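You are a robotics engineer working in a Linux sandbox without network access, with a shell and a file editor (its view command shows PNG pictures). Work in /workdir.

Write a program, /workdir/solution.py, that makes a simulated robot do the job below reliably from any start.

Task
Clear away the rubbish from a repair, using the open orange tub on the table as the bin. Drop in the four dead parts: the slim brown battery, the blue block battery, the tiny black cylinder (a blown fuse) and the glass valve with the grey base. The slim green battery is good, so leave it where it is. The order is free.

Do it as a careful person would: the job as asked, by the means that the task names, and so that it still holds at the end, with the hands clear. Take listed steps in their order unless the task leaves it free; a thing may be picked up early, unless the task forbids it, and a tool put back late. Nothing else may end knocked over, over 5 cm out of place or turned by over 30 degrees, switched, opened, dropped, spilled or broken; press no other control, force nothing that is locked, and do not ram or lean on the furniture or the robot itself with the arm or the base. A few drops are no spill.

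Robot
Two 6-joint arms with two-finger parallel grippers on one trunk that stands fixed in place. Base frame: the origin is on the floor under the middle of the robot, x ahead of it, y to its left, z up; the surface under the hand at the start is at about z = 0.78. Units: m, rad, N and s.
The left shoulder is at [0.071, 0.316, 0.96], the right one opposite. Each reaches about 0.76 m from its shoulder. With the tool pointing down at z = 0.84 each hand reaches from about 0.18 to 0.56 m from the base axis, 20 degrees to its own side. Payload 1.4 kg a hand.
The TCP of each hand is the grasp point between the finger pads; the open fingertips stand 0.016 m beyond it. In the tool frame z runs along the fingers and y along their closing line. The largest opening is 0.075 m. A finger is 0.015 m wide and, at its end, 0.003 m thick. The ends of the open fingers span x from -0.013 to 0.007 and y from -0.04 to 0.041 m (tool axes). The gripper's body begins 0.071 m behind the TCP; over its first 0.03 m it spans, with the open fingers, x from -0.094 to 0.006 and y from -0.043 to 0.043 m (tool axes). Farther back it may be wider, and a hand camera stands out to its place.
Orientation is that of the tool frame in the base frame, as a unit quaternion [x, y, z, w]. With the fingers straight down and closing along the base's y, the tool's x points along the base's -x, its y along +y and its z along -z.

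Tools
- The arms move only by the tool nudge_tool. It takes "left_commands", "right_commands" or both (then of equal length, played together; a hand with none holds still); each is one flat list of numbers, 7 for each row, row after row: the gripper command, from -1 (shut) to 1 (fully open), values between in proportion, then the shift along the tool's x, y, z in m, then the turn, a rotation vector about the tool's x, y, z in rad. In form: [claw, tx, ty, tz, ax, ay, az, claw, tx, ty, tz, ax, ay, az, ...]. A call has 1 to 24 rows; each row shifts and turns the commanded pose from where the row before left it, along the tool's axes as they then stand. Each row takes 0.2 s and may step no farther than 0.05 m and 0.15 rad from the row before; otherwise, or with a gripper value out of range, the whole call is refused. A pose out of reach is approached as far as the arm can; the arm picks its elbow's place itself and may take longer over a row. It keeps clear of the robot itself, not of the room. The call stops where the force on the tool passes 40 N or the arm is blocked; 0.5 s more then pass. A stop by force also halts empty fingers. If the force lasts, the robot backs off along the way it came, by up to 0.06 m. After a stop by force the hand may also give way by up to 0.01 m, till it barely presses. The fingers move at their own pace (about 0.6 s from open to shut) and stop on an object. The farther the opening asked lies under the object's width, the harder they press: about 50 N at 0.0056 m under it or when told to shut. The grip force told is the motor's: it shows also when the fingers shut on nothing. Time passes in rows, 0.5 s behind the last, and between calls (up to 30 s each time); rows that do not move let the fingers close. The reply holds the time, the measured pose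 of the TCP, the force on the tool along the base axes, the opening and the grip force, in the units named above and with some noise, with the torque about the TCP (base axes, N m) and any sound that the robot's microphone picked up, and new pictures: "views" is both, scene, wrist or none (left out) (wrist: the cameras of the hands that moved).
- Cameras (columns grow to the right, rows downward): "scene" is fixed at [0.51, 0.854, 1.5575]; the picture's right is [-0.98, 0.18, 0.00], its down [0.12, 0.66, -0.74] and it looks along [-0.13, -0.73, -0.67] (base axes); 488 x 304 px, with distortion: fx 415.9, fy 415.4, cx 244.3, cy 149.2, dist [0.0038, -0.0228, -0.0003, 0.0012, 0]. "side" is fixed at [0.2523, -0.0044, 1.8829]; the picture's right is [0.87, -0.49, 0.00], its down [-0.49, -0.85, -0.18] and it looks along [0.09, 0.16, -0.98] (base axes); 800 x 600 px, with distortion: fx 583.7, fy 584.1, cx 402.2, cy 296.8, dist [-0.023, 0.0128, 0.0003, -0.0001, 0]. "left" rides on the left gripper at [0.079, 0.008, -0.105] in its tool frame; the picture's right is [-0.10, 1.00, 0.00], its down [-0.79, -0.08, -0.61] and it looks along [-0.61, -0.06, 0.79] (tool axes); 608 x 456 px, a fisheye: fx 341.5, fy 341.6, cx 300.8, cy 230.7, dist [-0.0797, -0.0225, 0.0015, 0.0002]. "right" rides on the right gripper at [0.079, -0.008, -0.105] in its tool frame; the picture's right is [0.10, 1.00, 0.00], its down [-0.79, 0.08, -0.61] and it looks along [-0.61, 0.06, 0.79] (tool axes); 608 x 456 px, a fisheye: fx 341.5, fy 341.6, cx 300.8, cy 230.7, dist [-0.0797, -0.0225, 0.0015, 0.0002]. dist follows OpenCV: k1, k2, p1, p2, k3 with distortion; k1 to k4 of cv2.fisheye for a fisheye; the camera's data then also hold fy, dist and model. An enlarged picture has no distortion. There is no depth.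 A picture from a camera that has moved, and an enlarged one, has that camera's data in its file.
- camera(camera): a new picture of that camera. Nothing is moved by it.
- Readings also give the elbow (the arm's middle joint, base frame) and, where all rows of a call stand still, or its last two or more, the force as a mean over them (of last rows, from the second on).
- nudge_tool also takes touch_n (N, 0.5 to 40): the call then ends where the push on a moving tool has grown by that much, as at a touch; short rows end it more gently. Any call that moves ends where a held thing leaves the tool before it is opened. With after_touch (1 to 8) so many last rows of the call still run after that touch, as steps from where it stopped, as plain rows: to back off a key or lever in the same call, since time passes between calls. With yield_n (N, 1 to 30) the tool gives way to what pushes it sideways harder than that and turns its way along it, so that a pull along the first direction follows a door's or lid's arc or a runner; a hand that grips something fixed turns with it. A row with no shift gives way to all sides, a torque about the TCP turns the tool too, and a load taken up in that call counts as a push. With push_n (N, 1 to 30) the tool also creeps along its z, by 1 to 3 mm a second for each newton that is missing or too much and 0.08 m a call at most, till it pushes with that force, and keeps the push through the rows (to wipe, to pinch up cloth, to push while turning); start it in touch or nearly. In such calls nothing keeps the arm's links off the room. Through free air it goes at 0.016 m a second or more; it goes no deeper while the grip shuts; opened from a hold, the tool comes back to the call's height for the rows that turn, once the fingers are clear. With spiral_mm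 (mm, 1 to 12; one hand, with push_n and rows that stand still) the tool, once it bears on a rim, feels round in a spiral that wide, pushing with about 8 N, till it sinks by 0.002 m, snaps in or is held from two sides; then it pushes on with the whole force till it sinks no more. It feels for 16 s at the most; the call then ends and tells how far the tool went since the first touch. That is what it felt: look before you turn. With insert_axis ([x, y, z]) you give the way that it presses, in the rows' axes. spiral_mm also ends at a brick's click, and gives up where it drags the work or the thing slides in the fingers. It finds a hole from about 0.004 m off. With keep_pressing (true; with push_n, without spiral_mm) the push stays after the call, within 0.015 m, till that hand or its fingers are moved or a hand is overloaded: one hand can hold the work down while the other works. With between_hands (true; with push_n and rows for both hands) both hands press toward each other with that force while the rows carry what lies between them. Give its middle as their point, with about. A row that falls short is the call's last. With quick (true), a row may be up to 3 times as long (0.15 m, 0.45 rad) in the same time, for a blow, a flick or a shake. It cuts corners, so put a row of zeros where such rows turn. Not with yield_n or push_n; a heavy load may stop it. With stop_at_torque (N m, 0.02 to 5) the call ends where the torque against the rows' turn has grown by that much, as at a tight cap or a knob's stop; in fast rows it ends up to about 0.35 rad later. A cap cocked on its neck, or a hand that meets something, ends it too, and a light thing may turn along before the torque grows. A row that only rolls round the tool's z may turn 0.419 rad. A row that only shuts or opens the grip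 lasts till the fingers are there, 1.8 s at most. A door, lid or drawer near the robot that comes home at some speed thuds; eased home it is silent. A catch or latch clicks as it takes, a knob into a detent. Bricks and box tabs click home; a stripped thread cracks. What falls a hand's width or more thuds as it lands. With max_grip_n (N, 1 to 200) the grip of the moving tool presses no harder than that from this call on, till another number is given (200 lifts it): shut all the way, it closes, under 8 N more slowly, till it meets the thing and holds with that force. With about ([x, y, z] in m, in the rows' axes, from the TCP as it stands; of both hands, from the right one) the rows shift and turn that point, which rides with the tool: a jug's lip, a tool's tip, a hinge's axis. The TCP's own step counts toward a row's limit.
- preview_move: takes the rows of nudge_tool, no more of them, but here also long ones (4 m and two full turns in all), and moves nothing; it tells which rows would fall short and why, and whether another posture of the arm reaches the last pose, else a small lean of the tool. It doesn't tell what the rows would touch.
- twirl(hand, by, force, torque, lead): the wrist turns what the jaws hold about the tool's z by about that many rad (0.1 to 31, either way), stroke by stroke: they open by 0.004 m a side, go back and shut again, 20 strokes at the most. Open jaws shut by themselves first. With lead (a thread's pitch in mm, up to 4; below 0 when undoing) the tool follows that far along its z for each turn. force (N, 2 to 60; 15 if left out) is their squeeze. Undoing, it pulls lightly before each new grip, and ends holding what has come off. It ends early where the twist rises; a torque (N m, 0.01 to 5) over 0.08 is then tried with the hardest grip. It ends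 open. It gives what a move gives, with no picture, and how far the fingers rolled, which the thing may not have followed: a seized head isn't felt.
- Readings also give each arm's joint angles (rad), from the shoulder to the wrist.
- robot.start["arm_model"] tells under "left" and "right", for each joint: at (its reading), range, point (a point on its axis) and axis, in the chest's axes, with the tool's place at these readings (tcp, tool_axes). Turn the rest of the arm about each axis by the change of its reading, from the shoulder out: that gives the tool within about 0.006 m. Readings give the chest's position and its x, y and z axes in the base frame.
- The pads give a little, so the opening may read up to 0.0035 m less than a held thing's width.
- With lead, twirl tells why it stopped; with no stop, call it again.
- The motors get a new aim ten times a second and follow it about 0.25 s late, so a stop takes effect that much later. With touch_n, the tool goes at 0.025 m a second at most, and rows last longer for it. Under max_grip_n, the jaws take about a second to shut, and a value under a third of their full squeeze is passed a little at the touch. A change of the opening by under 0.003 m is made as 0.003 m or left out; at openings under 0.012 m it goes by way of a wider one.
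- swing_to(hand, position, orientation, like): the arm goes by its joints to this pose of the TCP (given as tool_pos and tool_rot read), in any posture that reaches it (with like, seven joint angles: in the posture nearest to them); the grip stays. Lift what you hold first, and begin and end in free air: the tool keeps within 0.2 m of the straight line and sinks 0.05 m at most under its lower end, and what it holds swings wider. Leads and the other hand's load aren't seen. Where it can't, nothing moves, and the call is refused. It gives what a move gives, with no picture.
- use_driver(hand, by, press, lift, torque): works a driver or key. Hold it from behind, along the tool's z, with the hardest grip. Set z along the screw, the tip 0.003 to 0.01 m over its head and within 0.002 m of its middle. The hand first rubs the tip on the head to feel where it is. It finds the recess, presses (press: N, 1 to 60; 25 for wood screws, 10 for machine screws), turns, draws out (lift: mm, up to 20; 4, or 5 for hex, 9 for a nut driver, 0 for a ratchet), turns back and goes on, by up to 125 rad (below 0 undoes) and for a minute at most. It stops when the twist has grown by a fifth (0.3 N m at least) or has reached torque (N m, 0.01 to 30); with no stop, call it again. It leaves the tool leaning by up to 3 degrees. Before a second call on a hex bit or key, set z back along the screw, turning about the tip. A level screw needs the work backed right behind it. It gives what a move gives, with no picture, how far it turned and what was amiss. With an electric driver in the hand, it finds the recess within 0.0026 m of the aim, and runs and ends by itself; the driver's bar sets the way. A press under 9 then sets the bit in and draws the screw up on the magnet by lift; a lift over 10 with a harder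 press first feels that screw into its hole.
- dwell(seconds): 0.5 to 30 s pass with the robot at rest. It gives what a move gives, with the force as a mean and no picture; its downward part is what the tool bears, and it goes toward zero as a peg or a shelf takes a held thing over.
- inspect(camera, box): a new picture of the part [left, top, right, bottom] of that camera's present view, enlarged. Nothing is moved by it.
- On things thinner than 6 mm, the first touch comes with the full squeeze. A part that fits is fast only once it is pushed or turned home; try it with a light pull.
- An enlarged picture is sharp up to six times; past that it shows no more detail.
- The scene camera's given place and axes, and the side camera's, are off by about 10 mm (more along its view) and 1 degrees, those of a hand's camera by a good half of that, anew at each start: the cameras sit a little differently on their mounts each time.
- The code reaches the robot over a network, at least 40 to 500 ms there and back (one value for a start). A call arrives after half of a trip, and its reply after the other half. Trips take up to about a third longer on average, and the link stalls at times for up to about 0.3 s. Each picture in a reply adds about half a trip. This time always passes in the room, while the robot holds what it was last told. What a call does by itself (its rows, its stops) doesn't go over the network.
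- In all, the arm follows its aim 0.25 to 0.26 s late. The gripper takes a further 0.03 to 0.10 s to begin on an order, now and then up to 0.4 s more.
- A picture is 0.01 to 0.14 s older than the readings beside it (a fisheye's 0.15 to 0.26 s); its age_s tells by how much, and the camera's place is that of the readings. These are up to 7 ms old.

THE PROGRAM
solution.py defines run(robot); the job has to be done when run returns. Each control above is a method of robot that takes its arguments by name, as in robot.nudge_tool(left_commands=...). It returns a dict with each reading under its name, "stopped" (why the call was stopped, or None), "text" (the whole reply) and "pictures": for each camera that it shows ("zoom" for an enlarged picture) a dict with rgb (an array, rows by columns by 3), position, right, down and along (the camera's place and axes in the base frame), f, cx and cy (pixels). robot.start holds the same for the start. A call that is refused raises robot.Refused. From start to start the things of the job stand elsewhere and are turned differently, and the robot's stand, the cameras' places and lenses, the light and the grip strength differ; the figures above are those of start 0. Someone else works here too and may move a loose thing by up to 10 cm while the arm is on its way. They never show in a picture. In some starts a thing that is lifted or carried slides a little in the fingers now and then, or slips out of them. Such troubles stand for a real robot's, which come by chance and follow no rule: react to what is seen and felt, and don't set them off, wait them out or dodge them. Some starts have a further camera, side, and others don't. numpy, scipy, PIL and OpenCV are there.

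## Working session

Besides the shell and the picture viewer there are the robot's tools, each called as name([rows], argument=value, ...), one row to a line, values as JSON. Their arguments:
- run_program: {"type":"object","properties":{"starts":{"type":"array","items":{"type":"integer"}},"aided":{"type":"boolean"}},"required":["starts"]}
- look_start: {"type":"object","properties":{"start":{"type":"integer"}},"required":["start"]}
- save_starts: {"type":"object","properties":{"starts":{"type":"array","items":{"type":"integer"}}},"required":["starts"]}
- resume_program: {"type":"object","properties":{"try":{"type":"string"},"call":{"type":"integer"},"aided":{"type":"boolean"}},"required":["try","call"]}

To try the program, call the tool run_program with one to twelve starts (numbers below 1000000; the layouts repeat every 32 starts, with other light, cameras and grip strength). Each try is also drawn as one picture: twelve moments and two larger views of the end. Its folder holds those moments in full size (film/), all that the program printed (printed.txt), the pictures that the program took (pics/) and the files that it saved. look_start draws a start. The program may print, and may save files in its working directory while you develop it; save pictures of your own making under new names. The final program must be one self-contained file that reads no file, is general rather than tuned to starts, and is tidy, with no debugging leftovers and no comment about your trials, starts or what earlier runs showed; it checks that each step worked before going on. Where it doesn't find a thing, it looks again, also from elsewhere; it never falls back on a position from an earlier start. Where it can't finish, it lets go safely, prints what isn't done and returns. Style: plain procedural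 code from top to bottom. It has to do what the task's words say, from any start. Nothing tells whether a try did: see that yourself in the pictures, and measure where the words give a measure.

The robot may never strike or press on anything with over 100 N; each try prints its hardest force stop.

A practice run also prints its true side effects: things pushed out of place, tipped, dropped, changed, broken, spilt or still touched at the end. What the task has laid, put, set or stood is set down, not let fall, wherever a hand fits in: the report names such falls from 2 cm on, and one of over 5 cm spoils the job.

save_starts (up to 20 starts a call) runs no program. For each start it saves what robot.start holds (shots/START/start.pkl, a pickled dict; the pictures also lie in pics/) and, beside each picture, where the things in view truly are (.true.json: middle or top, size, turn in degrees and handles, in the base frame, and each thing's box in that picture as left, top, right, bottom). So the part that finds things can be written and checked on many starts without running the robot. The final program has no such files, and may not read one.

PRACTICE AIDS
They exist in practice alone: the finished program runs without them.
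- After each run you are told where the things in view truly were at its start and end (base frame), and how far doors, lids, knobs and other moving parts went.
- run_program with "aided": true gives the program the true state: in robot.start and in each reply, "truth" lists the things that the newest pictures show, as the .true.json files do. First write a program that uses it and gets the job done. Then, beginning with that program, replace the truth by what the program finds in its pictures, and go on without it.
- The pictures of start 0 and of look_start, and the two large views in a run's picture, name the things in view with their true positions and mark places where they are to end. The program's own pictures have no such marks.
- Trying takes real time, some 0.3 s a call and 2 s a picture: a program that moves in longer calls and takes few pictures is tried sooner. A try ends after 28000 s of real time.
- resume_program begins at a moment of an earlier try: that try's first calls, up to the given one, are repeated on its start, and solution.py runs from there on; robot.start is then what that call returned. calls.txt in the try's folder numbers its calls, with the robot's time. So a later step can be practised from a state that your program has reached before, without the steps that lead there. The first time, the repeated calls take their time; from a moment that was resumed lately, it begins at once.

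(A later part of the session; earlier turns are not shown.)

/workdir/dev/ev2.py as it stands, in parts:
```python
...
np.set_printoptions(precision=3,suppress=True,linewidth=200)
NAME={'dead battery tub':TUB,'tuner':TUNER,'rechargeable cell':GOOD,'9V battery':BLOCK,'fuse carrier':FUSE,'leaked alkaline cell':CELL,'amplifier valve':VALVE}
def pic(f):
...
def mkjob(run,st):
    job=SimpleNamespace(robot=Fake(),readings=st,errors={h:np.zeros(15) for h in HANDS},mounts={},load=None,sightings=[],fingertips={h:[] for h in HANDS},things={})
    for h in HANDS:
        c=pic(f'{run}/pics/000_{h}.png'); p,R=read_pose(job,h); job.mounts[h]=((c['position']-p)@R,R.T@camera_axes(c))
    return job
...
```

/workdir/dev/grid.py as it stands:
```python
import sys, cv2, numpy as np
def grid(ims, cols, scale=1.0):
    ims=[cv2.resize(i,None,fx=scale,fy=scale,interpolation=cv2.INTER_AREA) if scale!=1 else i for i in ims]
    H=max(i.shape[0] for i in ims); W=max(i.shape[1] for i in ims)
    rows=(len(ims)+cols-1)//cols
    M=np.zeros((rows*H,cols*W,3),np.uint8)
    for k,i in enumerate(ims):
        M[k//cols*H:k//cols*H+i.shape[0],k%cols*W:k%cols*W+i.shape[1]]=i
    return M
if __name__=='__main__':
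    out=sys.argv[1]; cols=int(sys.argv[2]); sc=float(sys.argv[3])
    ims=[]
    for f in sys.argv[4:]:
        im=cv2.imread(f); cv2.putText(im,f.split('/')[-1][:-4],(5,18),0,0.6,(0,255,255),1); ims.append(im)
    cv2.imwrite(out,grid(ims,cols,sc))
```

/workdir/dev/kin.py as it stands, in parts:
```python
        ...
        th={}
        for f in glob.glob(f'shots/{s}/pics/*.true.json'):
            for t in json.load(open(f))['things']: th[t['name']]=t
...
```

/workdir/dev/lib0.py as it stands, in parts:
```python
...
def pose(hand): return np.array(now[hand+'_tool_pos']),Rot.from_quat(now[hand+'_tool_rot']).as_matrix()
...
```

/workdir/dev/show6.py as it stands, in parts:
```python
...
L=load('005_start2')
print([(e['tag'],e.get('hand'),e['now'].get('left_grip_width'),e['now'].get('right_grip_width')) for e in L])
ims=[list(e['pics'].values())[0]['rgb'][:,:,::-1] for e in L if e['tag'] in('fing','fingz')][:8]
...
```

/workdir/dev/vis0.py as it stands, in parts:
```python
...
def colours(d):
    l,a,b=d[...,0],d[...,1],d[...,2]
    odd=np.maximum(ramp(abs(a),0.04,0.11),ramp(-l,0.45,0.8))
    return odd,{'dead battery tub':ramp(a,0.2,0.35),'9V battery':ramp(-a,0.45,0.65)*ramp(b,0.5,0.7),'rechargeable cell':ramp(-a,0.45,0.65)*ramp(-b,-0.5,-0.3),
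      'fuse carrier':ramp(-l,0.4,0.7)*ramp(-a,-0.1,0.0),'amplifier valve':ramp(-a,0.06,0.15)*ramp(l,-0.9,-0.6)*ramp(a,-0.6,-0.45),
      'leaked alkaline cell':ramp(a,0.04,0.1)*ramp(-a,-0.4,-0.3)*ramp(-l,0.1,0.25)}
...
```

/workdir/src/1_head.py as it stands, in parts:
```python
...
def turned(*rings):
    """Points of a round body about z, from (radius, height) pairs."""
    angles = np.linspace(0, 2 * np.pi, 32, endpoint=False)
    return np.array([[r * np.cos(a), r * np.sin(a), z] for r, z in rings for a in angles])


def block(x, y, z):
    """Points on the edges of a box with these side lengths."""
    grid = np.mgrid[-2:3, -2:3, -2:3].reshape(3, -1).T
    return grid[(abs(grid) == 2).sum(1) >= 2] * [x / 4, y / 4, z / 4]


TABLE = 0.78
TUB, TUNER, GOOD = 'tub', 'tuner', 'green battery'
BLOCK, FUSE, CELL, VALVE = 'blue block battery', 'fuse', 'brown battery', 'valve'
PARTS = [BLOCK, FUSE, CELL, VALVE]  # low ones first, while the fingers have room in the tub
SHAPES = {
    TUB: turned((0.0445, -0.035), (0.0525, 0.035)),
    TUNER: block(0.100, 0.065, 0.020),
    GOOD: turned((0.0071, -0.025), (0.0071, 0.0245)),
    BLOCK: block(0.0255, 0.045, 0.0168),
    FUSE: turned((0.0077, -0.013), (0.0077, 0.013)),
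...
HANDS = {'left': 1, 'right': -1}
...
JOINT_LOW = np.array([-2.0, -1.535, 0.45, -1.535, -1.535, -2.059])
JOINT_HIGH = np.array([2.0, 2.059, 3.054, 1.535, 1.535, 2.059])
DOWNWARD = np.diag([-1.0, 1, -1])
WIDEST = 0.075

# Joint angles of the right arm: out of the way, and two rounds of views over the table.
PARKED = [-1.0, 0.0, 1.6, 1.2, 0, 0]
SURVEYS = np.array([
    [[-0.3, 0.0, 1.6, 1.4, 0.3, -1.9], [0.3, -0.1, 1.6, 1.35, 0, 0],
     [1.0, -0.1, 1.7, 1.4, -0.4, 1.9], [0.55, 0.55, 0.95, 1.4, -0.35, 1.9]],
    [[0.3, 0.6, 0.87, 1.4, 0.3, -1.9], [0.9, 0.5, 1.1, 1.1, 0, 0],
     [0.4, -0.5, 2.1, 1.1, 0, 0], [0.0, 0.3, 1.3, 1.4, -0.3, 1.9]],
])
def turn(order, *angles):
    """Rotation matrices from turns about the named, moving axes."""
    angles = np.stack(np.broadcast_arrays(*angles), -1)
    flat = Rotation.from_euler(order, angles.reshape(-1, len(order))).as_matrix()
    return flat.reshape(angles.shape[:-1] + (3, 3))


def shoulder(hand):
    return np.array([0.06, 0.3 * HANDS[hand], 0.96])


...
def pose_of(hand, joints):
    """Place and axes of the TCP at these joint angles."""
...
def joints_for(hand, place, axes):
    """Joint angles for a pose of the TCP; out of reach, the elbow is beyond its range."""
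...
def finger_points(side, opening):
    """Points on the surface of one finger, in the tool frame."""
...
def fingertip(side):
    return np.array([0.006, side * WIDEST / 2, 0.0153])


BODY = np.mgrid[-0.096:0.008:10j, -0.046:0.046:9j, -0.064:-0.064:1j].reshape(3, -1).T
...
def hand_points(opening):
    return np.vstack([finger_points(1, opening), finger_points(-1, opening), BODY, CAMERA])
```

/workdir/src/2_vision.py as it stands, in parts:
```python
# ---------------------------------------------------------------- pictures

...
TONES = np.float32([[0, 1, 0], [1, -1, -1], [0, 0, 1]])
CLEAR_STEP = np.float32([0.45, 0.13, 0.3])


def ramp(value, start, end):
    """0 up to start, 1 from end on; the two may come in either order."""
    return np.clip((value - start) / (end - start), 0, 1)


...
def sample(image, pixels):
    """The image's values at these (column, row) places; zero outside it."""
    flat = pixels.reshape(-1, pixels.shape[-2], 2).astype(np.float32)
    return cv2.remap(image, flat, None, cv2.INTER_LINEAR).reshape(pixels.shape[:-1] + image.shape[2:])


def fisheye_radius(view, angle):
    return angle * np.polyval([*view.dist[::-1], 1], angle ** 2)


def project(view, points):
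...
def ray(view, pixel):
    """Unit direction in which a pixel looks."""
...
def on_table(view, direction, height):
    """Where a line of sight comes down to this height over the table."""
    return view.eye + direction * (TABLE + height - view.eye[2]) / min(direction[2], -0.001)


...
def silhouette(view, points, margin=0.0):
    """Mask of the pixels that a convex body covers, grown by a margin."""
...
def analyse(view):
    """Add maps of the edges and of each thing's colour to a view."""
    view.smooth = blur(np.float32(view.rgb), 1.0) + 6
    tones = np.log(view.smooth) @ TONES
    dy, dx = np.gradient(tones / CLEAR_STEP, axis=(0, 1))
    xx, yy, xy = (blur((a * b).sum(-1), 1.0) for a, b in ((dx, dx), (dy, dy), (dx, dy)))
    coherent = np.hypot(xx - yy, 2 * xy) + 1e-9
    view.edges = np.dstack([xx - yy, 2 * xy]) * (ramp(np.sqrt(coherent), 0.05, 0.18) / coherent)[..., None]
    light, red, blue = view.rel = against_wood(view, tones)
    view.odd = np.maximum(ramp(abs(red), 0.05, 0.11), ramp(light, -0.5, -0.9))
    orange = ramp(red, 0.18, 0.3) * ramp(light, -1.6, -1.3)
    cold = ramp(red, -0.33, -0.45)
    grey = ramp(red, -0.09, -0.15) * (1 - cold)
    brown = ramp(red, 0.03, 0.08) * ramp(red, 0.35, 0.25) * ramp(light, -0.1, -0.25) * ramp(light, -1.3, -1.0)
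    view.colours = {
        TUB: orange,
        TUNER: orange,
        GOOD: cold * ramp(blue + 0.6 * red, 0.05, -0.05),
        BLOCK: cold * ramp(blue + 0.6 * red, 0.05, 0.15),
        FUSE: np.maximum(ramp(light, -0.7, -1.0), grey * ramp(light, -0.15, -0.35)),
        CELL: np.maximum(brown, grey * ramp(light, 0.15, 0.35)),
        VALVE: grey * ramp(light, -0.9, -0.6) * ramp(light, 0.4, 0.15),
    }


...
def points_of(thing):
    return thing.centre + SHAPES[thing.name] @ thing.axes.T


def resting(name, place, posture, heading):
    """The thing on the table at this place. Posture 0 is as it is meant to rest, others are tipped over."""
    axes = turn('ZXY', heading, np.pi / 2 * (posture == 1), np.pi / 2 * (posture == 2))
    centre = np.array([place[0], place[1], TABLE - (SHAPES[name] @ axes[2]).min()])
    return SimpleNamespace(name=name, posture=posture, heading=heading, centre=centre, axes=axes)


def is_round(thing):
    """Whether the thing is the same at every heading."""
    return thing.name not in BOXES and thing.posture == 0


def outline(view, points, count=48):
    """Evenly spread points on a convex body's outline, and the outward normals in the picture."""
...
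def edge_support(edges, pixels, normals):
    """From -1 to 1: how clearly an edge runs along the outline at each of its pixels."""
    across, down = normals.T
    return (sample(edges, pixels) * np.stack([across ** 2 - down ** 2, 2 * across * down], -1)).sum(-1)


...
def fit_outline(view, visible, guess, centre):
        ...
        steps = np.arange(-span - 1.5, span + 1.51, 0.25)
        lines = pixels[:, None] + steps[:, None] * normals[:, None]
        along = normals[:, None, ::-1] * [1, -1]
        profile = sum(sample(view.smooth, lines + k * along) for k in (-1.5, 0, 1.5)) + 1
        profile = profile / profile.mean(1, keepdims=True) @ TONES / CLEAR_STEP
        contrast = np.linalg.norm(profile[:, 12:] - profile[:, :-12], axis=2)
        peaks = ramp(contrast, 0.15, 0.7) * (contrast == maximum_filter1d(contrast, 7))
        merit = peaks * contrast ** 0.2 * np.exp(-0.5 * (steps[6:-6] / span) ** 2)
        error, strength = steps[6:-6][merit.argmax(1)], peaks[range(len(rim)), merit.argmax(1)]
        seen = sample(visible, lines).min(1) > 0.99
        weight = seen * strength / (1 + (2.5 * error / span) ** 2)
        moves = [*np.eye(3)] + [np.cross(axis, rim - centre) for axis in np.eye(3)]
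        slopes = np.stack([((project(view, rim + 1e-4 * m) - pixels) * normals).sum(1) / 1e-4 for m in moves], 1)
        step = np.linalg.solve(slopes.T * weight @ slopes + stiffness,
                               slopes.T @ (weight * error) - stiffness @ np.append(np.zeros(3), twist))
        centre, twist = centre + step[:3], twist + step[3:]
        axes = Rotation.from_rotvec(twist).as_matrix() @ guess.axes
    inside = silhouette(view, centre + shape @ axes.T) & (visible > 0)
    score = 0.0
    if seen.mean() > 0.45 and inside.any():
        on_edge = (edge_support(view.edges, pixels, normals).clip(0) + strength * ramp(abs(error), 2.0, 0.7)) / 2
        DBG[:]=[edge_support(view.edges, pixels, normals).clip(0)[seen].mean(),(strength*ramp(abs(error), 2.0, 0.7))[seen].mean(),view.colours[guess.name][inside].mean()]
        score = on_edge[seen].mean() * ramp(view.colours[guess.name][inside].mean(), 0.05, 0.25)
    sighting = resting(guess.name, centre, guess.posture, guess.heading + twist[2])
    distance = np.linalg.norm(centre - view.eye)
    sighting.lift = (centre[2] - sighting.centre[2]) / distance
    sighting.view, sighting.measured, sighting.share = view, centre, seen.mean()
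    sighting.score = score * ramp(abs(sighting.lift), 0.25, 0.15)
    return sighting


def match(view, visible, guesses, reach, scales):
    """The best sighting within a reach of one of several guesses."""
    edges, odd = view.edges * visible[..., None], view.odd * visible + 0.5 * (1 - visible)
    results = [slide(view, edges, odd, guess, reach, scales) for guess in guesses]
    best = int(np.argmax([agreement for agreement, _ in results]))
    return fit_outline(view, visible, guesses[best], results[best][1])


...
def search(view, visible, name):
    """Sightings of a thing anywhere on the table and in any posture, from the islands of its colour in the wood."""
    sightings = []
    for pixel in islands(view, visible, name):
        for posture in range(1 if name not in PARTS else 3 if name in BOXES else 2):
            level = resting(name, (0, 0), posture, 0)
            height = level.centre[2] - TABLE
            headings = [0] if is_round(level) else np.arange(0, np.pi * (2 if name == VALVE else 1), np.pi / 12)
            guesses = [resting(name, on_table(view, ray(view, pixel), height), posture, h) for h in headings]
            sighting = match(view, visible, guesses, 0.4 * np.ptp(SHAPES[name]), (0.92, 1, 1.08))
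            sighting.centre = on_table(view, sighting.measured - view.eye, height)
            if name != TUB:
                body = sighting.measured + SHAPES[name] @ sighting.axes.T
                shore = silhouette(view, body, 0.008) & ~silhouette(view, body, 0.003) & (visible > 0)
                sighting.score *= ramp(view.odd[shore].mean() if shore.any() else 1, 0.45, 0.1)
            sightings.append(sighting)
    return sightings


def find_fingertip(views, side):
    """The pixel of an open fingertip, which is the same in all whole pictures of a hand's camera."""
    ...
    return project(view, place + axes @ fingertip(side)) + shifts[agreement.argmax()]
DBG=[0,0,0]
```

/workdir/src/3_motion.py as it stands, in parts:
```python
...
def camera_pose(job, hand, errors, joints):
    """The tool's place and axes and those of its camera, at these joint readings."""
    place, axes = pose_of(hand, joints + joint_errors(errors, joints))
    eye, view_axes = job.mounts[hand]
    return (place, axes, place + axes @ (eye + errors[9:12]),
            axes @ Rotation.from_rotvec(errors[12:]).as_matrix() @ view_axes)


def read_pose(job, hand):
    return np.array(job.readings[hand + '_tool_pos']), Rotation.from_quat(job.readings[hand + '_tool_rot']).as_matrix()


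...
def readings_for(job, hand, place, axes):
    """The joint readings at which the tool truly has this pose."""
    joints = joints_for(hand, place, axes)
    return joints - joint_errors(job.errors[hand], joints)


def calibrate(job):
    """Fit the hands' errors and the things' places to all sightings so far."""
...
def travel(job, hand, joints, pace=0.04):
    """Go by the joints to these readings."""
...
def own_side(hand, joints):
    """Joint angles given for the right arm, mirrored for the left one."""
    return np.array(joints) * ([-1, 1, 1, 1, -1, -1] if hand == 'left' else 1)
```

```bash
cd /workdir && python3 - <<'E'
s=open('src/1_head.py').read()
a=s.index('SHAPES = {'); b=s.index('BOXES =')
s=s[:a]+'''SHAPES = {  # those that are easiest to tell come first
    TUB: turned((0.044, -0.035), (0.052, 0.035)),
    TUNER: block(0.099, 0.064, 0.020),
    GOOD: turned((0.0068, -0.0245), (0.0068, 0.024)),
    BLOCK: block(0.025, 0.044, 0.0165),
    VALVE: turned((0.015, -0.041), (0.015, -0.018), (0.0135, 0.027), (0.003, 0.041)),
    FUSE: turned((0.0076, -0.0128), (0.0076, 0.0128)),
    CELL: turned((0.0068, -0.0245), (0.0068, 0.024)),
}
'''+s[b:]
open('src/1_head.py','w').write(s)
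s=open('src/2_vision.py').read()
s=s.replace("        error, strength = steps[6:-6][merit.argmax(1)], peaks","        error, strength = steps[6:-6][merit.argmax(1)] + GLARE, peaks")
s=s.replace("CLEAR_STEP = np.float32([0.45, 0.13, 0.3])\n","CLEAR_STEP = np.float32([0.45, 0.13, 0.3])\nGLARE = 0.3  # pixels by which the brighter table eats into a thing's outline\n")
s=s.replace("        DBG[:]=[edge_support(view.edges, pixels, normals).clip(0)[seen].mean(),(strength*ramp(abs(error), 2.0, 0.7))[seen].mean(),view.colours[guess.name][inside].mean()]\n","").replace("DBG=[0,0,0]\n","").replace("= view.rel =","=")
a=s.index("    sighting = resting(guess.name, centre"); b=s.index("def match(")
s=s[:a]+'''    sighting = resting(guess.name, centre, guess.posture, guess.heading + twist[2])
    sighting.hand, sighting.joints, sighting.offset = view.hand, view.joints, (centre - view.eye) @ view.axes
    sighting.body = centre + shape @ axes.T
    sighting.score = score * ramp(abs(centre[2] - sighting.centre[2]) / np.linalg.norm(sighting.offset), 0.2, 0.12)
    return sighting


'''+s[b:]
a=s.index("            sighting.centre = on_table("); b=s.index("            sightings.append(sighting)")
s=s[:a]+'''            if name != TUB:
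                shore = silhouette(view, sighting.body, 0.008) & ~silhouette(view, sighting.body, 0.003) & (visible > 0)
                sighting.score *= ramp(view.odd[shore].mean() if shore.any() else 1, 0.45, 0.1)
'''+s[b:]
s=s.replace("    return sightings\n","    return [sighting for sighting in sightings if sighting.score > 0.4]\n")
open('src/2_vision.py','w').write(s)
E
cat > src/4_looking.py <<'E'
# ---------------------------------------------------------------- looking

TILES = [[20, 0, 280, 260], [174, 0, 434, 260], [328, 0, 588, 260]]


def camera_axes(picture):
    return np.column_stack([picture['right'], picture['down'], picture['along']])


def take_view(job, hand, box=None):
    """A picture of a hand's camera, whole or an enlarged part, with its true pose as far as that is known."""
    if box is None:
        picture = job.robot.camera(camera=hand)['pictures'][hand]
    else:
        picture = job.robot.inspect(camera=hand, box=box)['pictures']['zoom']
    eye, view_axes = job.mounts[hand]
    axes = camera_axes(picture) @ view_axes.T
    view = SimpleNamespace(
        hand=hand, joints=joints_for(hand, picture['position'] - axes @ eye, axes), rgb=picture['rgb'],
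        focal=np.array([picture['f'], picture.get('fy', picture['f'])]),
        centre=np.array([picture['cx'], picture['cy']]), dist=picture.get('dist'))
    place, axes, view.eye, view.axes = camera_pose(job, hand, job.errors[hand], view.joints)
    view.tool = place, axes
    view.clear = np.pad(np.ones(np.subtract(view.rgb.shape[:2], 2), bool), 1)
    if box is None:
        rows, columns = np.indices(view.clear.shape)
        view.clear &= np.hypot(columns - view.centre[0], rows - view.centre[1]) < fisheye_radius(view, 1.0) * view.focal[0]
    opening = job.readings[hand + '_grip_width']
    for points in (finger_points(1, opening), finger_points(-1, opening), BODY):
        view.clear &= ~silhouette(view, place + points @ axes.T, 0.0015)
    if job.load and job.load.hand == hand:
        view.clear &= ~silhouette(view, place + job.load.points @ axes.T, 0.004)
    analyse(view)
    return view


def locate(job, sighting):
    """Set a sighting's place on the table, trusting its direction more than its distance."""
    _, _, sighting.eye, view_axes = camera_pose(job, sighting.hand, job.errors[sighting.hand], sighting.joints)
    offset = view_axes @ sighting.offset
    sighting.direction = offset / np.linalg.norm(offset)
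    give = np.array([0, 0, 1]) + 8 * sighting.direction * sighting.direction[2]
    sighting.centre = sighting.eye + offset + give * (sighting.centre - sighting.eye - offset)[2] / give[2]
    return sighting


def adopt(job, sightings):
    """Take a thing to be where these sightings put it, whatever was known before."""
    best = sightings[0]
    job.things[best.name] = resting(best.name, best.centre, best.posture, best.heading)
    for sighting in sightings:
        sighting.thing = job.things[best.name]
    job.sightings += sightings


def agree(one, other, tolerance):
    turned_by = (one.heading - other.heading + np.pi / 2) % np.pi - np.pi / 2
    return (one.posture == other.posture and (is_round(one) or abs(turned_by) < 0.3)
            and np.linalg.norm(one.centre - other.centre) < tolerance * np.linalg.norm(other.offset))


def elect(sightings, tolerance):
    """The best group of sightings that agree, one from each station, and its worth."""
    best, best_worth = [], 0.0
    for leader in sightings:
        group = {s.station: s for s in sorted(sightings, key=lambda s: s.score) if agree(leader, s, tolerance)}
        worth = sum(s.score - 0.3 for s in group.values()) * (0.8 if leader.posture else 1)
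        if worth > best_worth:
            best, best_worth = sorted(group.values(), key=lambda s: -s.score), worth
    return best, best_worth


def overlaps(one, other):
    reach = min(np.ptp(SHAPES[one.name], axis=0)[:2].min() / 2 + np.ptp(SHAPES[other.name], axis=0)[:2].min() / 2, 1)
    return np.linalg.norm((one.centre - other.centre)[:2]) < 0.7 * reach


def identify(job, sightings):
    """Settle where each thing is from the sightings of a survey. Gives the worth of each finding."""
    earlier, known = job.sightings, job.things
    for tolerance in (0.14, 0.06):
        job.sightings, job.things, worths = list(earlier), {}, {}
        for name in SHAPES:
            own = [locate(job, s) for s in sightings if s.name == name]
            own = [s for s in own if not any(overlaps(s, thing) for thing in job.things.values())]
            group, worths[name] = elect(own, tolerance)
            if worths[name] > 0.4:
                adopt(job, group)
        calibrate(job)
    job.things = {name: thing for name, thing in known.items() if name not in PARTS} | job.things
    return worths


def search_all(view, names):
    """Sightings of these things in a view; what is plainly one thing is not tried as another."""
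    visible, sightings = np.float32(view.clear), []
    for name in names:
        found = search(view, visible, name)
        sightings += found
        for sighting in found:
            if sighting.score > 0.75:
                visible[silhouette(view, sighting.body, 0.002)] = 0
    return sightings


def survey(job, wanted, hands=tuple(HANDS)):
    """Look over the whole table, and again from other places if a wanted thing isn't found for sure."""
    names = [name for name in SHAPES if name in wanted or name not in job.done]
    sightings, earlier = [], job.sightings
    for stations in SURVEYS:
        for hand in hands:
            job.openings[hand] = WIDEST
            whole = []
            for joints in stations:
                travel(job, hand, own_side(hand, joints))
                views = [take_view(job, hand, box) for box in [None] + TILES]
                whole.append(views[0])
                for sighting in sum((search_all(view, names) for view in views), []):
                    sighting.station = (hand, *joints)
                    sightings.append(sighting)
            travel(job, hand, own_side(hand, PARKED))
            if not job.fingertips[hand]:
                job.fingertips[hand] = [(fingertip(side), ray(whole[0], find_fingertip(whole, side)) @ whole[0].axes)
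                                        for side in (1, -1)]
        job.sightings = earlier
        worths = identify(job, sightings)
        if all(worths[name] > 0.75 for name in wanted):
            break


def look(job, hand):
    """Check the things that are near and in view, and follow any that was moved. Gives the names of those seen."""
    view = take_view(job, hand)
    seen = set()
    uncovered = view.clear.copy()
    for thing in sorted(job.things.values(), key=lambda t: np.linalg.norm((t.centre - view.eye)[:2])):
        visible, distance = np.float32(uncovered), np.linalg.norm(thing.centre - view.eye)
        body = points_of(thing)
        if (thing.centre - view.eye) @ view.axes[:, 2] < 0.4 * distance:
            continue
        if distance < 0.4 and sample(visible, project(view, outline(view, body)[0])).mean() > 0.5:
            sighting = match(view, visible, [thing], 0.008 + 0.04 * distance, (0.92, 0.96, 1, 1.04, 1.08))
            if sighting.score < 0.5:
                found = [s for s in search(view, visible, thing.name) if s.score > 0.7 and s.posture == thing.posture
                         and np.linalg.norm(locate(job, s).centre - thing.centre) < 0.13]
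                sighting = max(found, key=lambda s: s.score, default=None)
            if sighting:
                seen.add(thing.name)
                body = sighting.body
                if np.linalg.norm(locate(job, sighting).centre - thing.centre) > 0.006 + 0.04 * distance:
                    adopt(job, [sighting])
                else:
                    sighting.thing = thing
                    job.sightings.append(sighting)
                    thing.heading, thing.axes = sighting.heading, sighting.axes
        uncovered &= ~silhouette(view, body, 0.002)
    calibrate(job)
    return seen
E
cat > src/5_planning.py <<'E'
# ---------------------------------------------------------------- planning

CARRY = TABLE + 0.105  # hand and load stay above this on their way
PAD = np.array([-0.004, 0, 0.006])  # the point between the pads that is brought to a part
SIGHT_LINE = np.linspace(PAD, [0.079, 0, -0.105], 16)


def cells(points):
    """Column and row in a relief, whose cells are millimetres."""
    return np.clip(np.round(points[..., :2] * 1000 + [0, 800]), 0, [999, 1599]).astype(np.int32)


def relief(job, margin, without=None):
    """Map of the heights that the hand has to stay above, with this margin round all that stands on the table."""
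    solids = [(points_of(thing), True) for name, thing in job.things.items() if name not in (TUB, without)]
    solids.append((ROBOT_PLATE, True))
    if TUB in job.things:
        tub = job.things[TUB]
        solids += [(tub.centre + points, True) for points in job.rubbish]
        base, rim = SHAPES[TUB].reshape(2, -1, 3)
        solids += [(tub.centre + ring * [0.98, 0.98, 1], False) for ring in np.linspace(base, rim, 8)]
        solids.append((tub.centre + base, True))
    heights = np.full((1600, 1000), TABLE, np.float32)
    for points, filled in sorted(solids, key=lambda solid: solid[0][:, 2].max()):
        hull, top = cv2.convexHull(cells(points)), float(points[:, 2].max() + 0.004)
        cv2.polylines(heights, [hull], True, top, 1 + round(2000 * margin))
        if filled:
            cv2.fillConvexPoly(heights, hull, top)
    return heights


def clearance(heights, places, axes, points):
    """How far the tool could sink from each pose before one of these points, which ride with it, is stopped."""
    at = places[..., None, :] + points @ np.swapaxes(axes, -1, -2)
    column, row = np.moveaxis(cells(at), -1, 0)
    return (at[..., 2] - heights[row, column]).min(-1)


def leeway(job, hand, places, axes):
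    """How far the joints stay from their limits, for each pose."""
    joints = readings_for(job, hand, places, axes)
    return np.minimum(joints - JOINT_LOW, JOINT_HIGH - joints).min(-1)


def bearing(hand, place):
    x, y, _ = place - shoulder(hand)
    return np.arctan2(y, x)


def between(places):
    """Places along the straight stretches from each of these to the next."""
    return np.concatenate([np.linspace(a, b, 4) for a, b in zip(places, places[1:])])


def plan_grips(job, hand, part):
    """For each slant of the hand, the best way to take a part with the closing line level."""
    body = points_of(part)
    top = body[:, 2].max()
    outward = bearing(hand, part.centre)
    headings = (outward + np.radians(np.arange(-105, 106, 15)) if is_round(part)
                else part.heading + np.arange(4) * np.pi / 2)
    plans = {}
    for trouble, (room, margin) in enumerate([(0.026, 0.012), (0.02, 0.006), (0.014, 0.003)]):
        heights = relief(job, margin, without=part.name)
        for pitch in np.radians(np.arange(-15, 66, 5)):
            for heading in headings:
                axes = turn('ZY', heading, -pitch) @ DOWNWARD
                width = np.ptp(body @ axes[:, 1])
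                opening = min(width + room, WIDEST)
                points = hand_points(opening)
                tips = (finger_points(1, opening) @ axes[2]).min()
                place = np.append(part.centre[:2], TABLE + 0.62 * (top - TABLE)) - axes @ PAD
                place[2] = max(place[2], TABLE + min(0.005, 0.2 * (top - TABLE)) - tips)
                away = (np.array([0, 0, 1]) - axes[:, 2]) / (1 - axes[2, 2])
                places = place + np.outer([CARRY - TABLE, top + 0.008 - place[2] - tips, 0], away)
                slack = leeway(job, hand, places, axes).min()
                load = (body - place) @ axes
                if (width > 0.06 or slack < 0.04 or clearance(heights, between(places), axes, points).min() < 0
                        or clearance(heights, between(places)[:-2], axes, load).min() < 0):
                    continue
                cost = (trouble + abs(pitch - 0.2) + 0.5 * (1 - np.cos(heading - outward)) + 40 * width
                        + ramp(slack, 0.2, 0.04) + 1.5 * (clearance(heights, place, axes, SIGHT_LINE) < 0))
                if pitch not in plans or cost < plans[pitch].cost:
                    plans[pitch] = SimpleNamespace(
                        hand=hand, name=part.name, anchor=part.centre.copy(), axes=axes, places=places, cost=cost,
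                        opening=opening, outline=points, points=load, width=width, up=axes[2])
    return list(plans.values())


def plan_release(job, load, spots, target, most_tilt):
    """The best way to bring a load straight down onto one of these spots and to open the fingers there."""
    hand = load.hand
    heading, pitch, roll = np.radians(np.mgrid[-60:61:20, 0:71:5, -40:41:40].reshape(3, -1))
    axes = turn('ZYZ', bearing(hand, spots.mean(0)) + heading, -pitch, roll) @ DOWNWARD
    tilt = np.arccos(np.clip(axes[:, 2] @ load.up, -1, 1))
    opening = min(load.width + 0.01, WIDEST)
    points = np.vstack([hand_points(opening), load.points])
    which, spot = np.indices((len(axes), len(spots))).reshape(2, -1)
    high = spots[spot] - axes[which] @ load.points.mean(0)
    high[:, 2] = CARRY - (axes[:, 2] @ load.points.T).min(1)[which] - 0.01
    keep = (leeway(job, hand, high, axes[which]) > 0.04) & (tilt[which] < most_tilt)
    which, high = which[keep], high[keep]
    sink = clearance(relief(job, 0.006), high, axes[which], points) - 0.003
    low = high - np.outer(sink, [0, 0, 1])
    fall = CARRY - 0.01 - sink - TABLE
    slack = leeway(job, hand, np.stack([high, low]), axes[which]).min(0)
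    cost = (100 * fall + 40 * np.ptp(SHAPES[load.name][:, 2]) * tilt[which] + ramp(slack, 0.2, 0.04)
            + (0.5 * abs(roll) + 0.3 * abs(heading) + 0.5 * pitch)[which])
    cost[(slack < 0.04) | (fall > 0.04)] = np.inf
    if not np.isfinite(cost).any():
        return None
    k = cost.argmin()
    chosen = axes[which[k]]
    outward = bearing(hand, high[k])
    short = high[k] - 0.06 * np.array([np.cos(outward), np.sin(outward), 0])
    short[2] = CARRY + 0.005 - (points @ chosen[2]).min()
    return SimpleNamespace(
        hand=hand, name=target, anchor=job.things[target].centre.copy() if target else None, axes=chosen,
        places=np.array([short, high[k], low[k]]), cost=cost[k], opening=opening, outline=points, fall=fall[k])


def plan_into_tub(job, load):
    spots = np.mgrid[-3:4, -3:4, 0:1].reshape(3, -1).T * 0.009
    spots = spots[np.linalg.norm(spots, axis=1) < 0.03]
    return plan_release(job, load, job.things[TUB].centre + spots, TUB, np.inf)


def plan_hand_over(job, load):
    """A way to stand the load on the table where the other hand can take it."""
    other = next(hand for hand in HANDS if hand != load.hand)
    spots = np.mgrid[0.3:0.56:0.02, -0.14:0.15:0.02, TABLE:TABLE:1j].reshape(3, -1).T
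    table = cv2.convexHull(cells(np.array([sighting.thing.centre for sighting in job.sightings])))
    column, row = cells(spots).T
    spots = spots[(relief(job, 0.045, without=load.name)[row, column] < TABLE + 0.001)
                  & (np.linalg.norm((spots - shoulder(other))[:, :2], axis=1) < 0.56)
                  & [cv2.pointPolygonTest(table, (float(c), float(r)), False) > 0 for c, r in zip(column, row)]]
    return plan_release(job, load, spots, None, 0.03) if len(spots) else None


def choose_grip(job, part):
    """The grip that suits both the part's place and the tub; failing that, one to hand the part over with."""
    grips = sorted((g for hand in HANDS for g in plan_grips(job, hand, part)), key=lambda g: g.cost)
    best, best_cost = None, np.inf
    for grip in grips:
        if grip.cost < best_cost:
            release = plan_into_tub(job, grip)
            if release and grip.cost + release.cost < best_cost:
                best, best_cost = grip, grip.cost + release.cost
    return best or next((grip for grip in grips if plan_hand_over(job, grip)), None)
E
python3 - <<'E'
s=open('/workdir/src/1_head.py').read()
s=s.replace("WIDEST = 0.075\n","WIDEST = 0.075\nROBOT_PLATE = block(0.17, 0.76, 0.1) + [0.085, 0, 0.85]\n")
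open('/workdir/src/1_head.py','w').write(s)
E
cat > dev/base.py <<'E'
import sys,time,glob,json,pickle,os; sys.path.insert(0,'dev')
from grid import grid
for f in sorted(glob.glob('src/*.py')): exec(compile(open(f).read(),f,'exec'))
np.set_printoptions(precision=3,suppress=True,linewidth=200)
NAME={'dead battery tub':TUB,'tuner':TUNER,'rechargeable cell':GOOD,'9V battery':BLOCK,'fuse carrier':FUSE,'leaked alkaline cell':CELL,'amplifier valve':VALVE}
def pic(f):
    c={k:np.array(v) if isinstance(v,list) else v for k,v in json.load(open(f[:-3]+'json')).items()}; c['rgb']=cv2.imread(f)[:,:,::-1].copy(); return c
class Fake:
    def camera(s,camera): return {'pictures':{camera:s.p}}
    def inspect(s,camera,box): return {'pictures':{'zoom':s.p}}
def crop(v,body,text,col=(255,255,255),size=150):
    px=project(v,outline(v,body)[0]); c=(px.min(0)+px.max(0))/2; k=size/(np.ptp(px,axis=0).max()*1.3+16)
    M=np.array([[k,0,size/2-k*c[0]],[0,k,size/2-k*c[1]]]); im=cv2.warpAffine(np.clip(v.rgb[:,:,::-1]*1.4,0,255).astype(np.uint8),M,(size,size),flags=cv2.INTER_CUBIC)
    for p in px: cv2.circle(im,tuple((k*(p-c)+size/2).round().astype(int)),0,(0,255,255),-1)
    cv2.putText(im,text,(2,12),0,.45,col); return im
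def blank(): return SimpleNamespace(robot=Fake(),errors={h:np.zeros(15) for h in HANDS},mounts={},load=None,sightings=[],fingertips={h:[] for h in HANDS},things={},rubbish=[],done=[],openings={})
def mkjob(run,st):
    job=blank(); job.readings=st
    for h in HANDS:
        c=pic(f'{run}/pics/000_{h}.png'); p,R=read_pose(job,h); job.mounts[h]=((c['position']-p)@R,R.T@camera_axes(c))
    return job
def layout(s):
    th={}
    for f in glob.glob(f'shots/{s}/pics/*.true.json'):
        for t in json.load(open(f))['things']:
            if t['name'] in NAME: th.setdefault(NAME[t['name']],resting(NAME[t['name']],t['centre'],0,np.radians(t['yaw'])))
    return th
E
cat > dev/plan1.py <<'E'
from base import *
def ang(h,p):
    z=p.axes[:,2]; return 'pitch %2.0f head %4.0f ytilt %3.0f'%(np.degrees(np.arccos(-z[2])),np.degrees((np.arctan2(-p.axes[0,1],p.axes[1,1])-bearing(h,p.places[-1])+np.pi)%(2*np.pi)-np.pi),np.degrees(np.arcsin(p.axes[2,1])))
for s in map(int,sys.argv[1:]) if len(sys.argv)>1 else range(32):
    job=blank(); job.things=layout(s); t0=time.time(); out=[]
    for n in PARTS:
        for again in range(2):
            g=choose_grip(job,job.things[n])
            if not g: out.append(n[:4]+' NO GRIP'); job.things.pop(n); break
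            job.things.pop(n); r=plan_into_tub(job,g) 
            if not r:
                r=plan_hand_over(job,g); c=r.places[-1]+r.axes@g.points.mean(0); job.things[n]=resting(n,c,0,0); out.append(n[:4]+' RELAY '+g.hand[0]+str(c.round(2))); continue
            job.rubbish.append(r.places[-1]+g.points@r.axes.T-job.things[TUB].centre-[0,0,r.fall-0.004])
            path=pose_of(g.hand,np.linspace(readings_for(job,g.hand,g.places[0],g.axes),readings_for(job,g.hand,r.places[0],r.axes),20))
            low=(path[0][:,None]+r.outline@path[1].transpose(0,2,1))[...,2].min()
            out.append('%s %s g%.0f c%.1f r%.0f/%.0f f%.0f z%.0f'%(n[:4],g.hand[0],np.degrees(np.arccos(-g.axes[2,2])),g.cost,np.degrees(np.arccos(-r.axes[2,2])),np.degrees(np.arccos(min(1,r.axes[2]@g.up))),r.fall*1000-4,(low-TABLE)*1000)); break
    print(s,' | '.join(out),'%.0fs'%(time.time()-t0),flush=True)
E
python3 dev/plan1.py
```

```text
0 blue l g20 c1.2 r25/5 f12 z105 | fuse l g15 c0.7 r15/0 f27 z105 | brow l g10 c0.6 r35/25 f11 z103 | valv l g20 c1.3 r25/5 f27 z105 15s
1 blue l g20 c1.2 r15/5 f6 z105 | fuse r g20 c0.8 r35/15 f22 z105 | brow r g30 c0.9 r10/20 f6 z105 | valv r g10 c1.2 r10/0 f36 z105 23s
2 blue r g15 c1.1 r35/20 f19 z103 | fuse l g35 c1.0 r45/10 f21 z104 | brow l g20 c0.7 r50/30 f22 z101 | valv r g25 c1.4 r30/5 f36 z105 13s
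3 blue l g5 c1.1 r25/20 f9 z105 | fuse r g25 c0.8 r40/15 f26 z105 | brow l g25 c0.8 r10/15 f16 z105 | valv r g35 c1.6 r45/10 f36 z105 15s
4 blue r g30 c1.4 r10/20 f6 z103 | fuse l g40 c1.1 r45/5 f23 z105 | brow r g15 c0.6 r5/12 f14 z105 | valv r g25 c1.4 r20/5 f36 z105 21s
5 blue l g20 c1.2 r30/10 f19 z105 | fuse l g15 c0.7 r25/10 f32 z105 | brow l g10 c0.6 r40/30 f15 z99 | valv l g60 c2.0 r55/5 f31 z105 10s
6 blue l g15 c1.1 r30/15 f12 z105 | fuse r g30 c0.9 r45/15 f23 z105 | brow l g30 c2.1 r25/19 f19 z104 | valv l g45 c1.8 r45/0 f36 z105 13sTraceback (most recent call last):
  File "/workdir/dev/plan1.py", line 8, in <module>
    g=choose_grip(job,job.things[n])
  File "src/5_planning.py", line 149, in choose_grip
    return best or next((grip for grip in grips if plan_hand_over(job, grip)), None)
                   ~~~~^^^^^^^^^^^^^^^^^^^^^^^^^^^^^^^^^^^^^^^^^^^^^^^^^^^^^^^^^^^^^
  File "src/5_planning.py", line 149, in <genexpr>
    return best or next((grip for grip in grips if plan_hand_over(job, grip)), None)
                                                   ~~~~~~~~~~~~~~^^^^^^^^^^^
  File "src/5_planning.py", line 132, in plan_hand_over
    table = cv2.convexHull(cells(np.array([sighting.thing.centre for sighting in job.sightings])))
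                           ~~~~~^^^^^^^^^^^^^^^^^^^^^^^^^^^^^^^^^^^^^^^^^^^^^^^^^^^^^^^^^^^^^^^^^
  File "src/5_planning.py", line 10, in cells
    return np.clip(np.round(points[..., :2] * 1000 + [0, 800]), 0, [999, 1599]).astype(np.int32)
                            ~~~~~~~~~~~~~~~~~~~~~~~^~~~~~~~~~
ValueError: operands could not be broadcast together with shapes (0,) (2,) 
```

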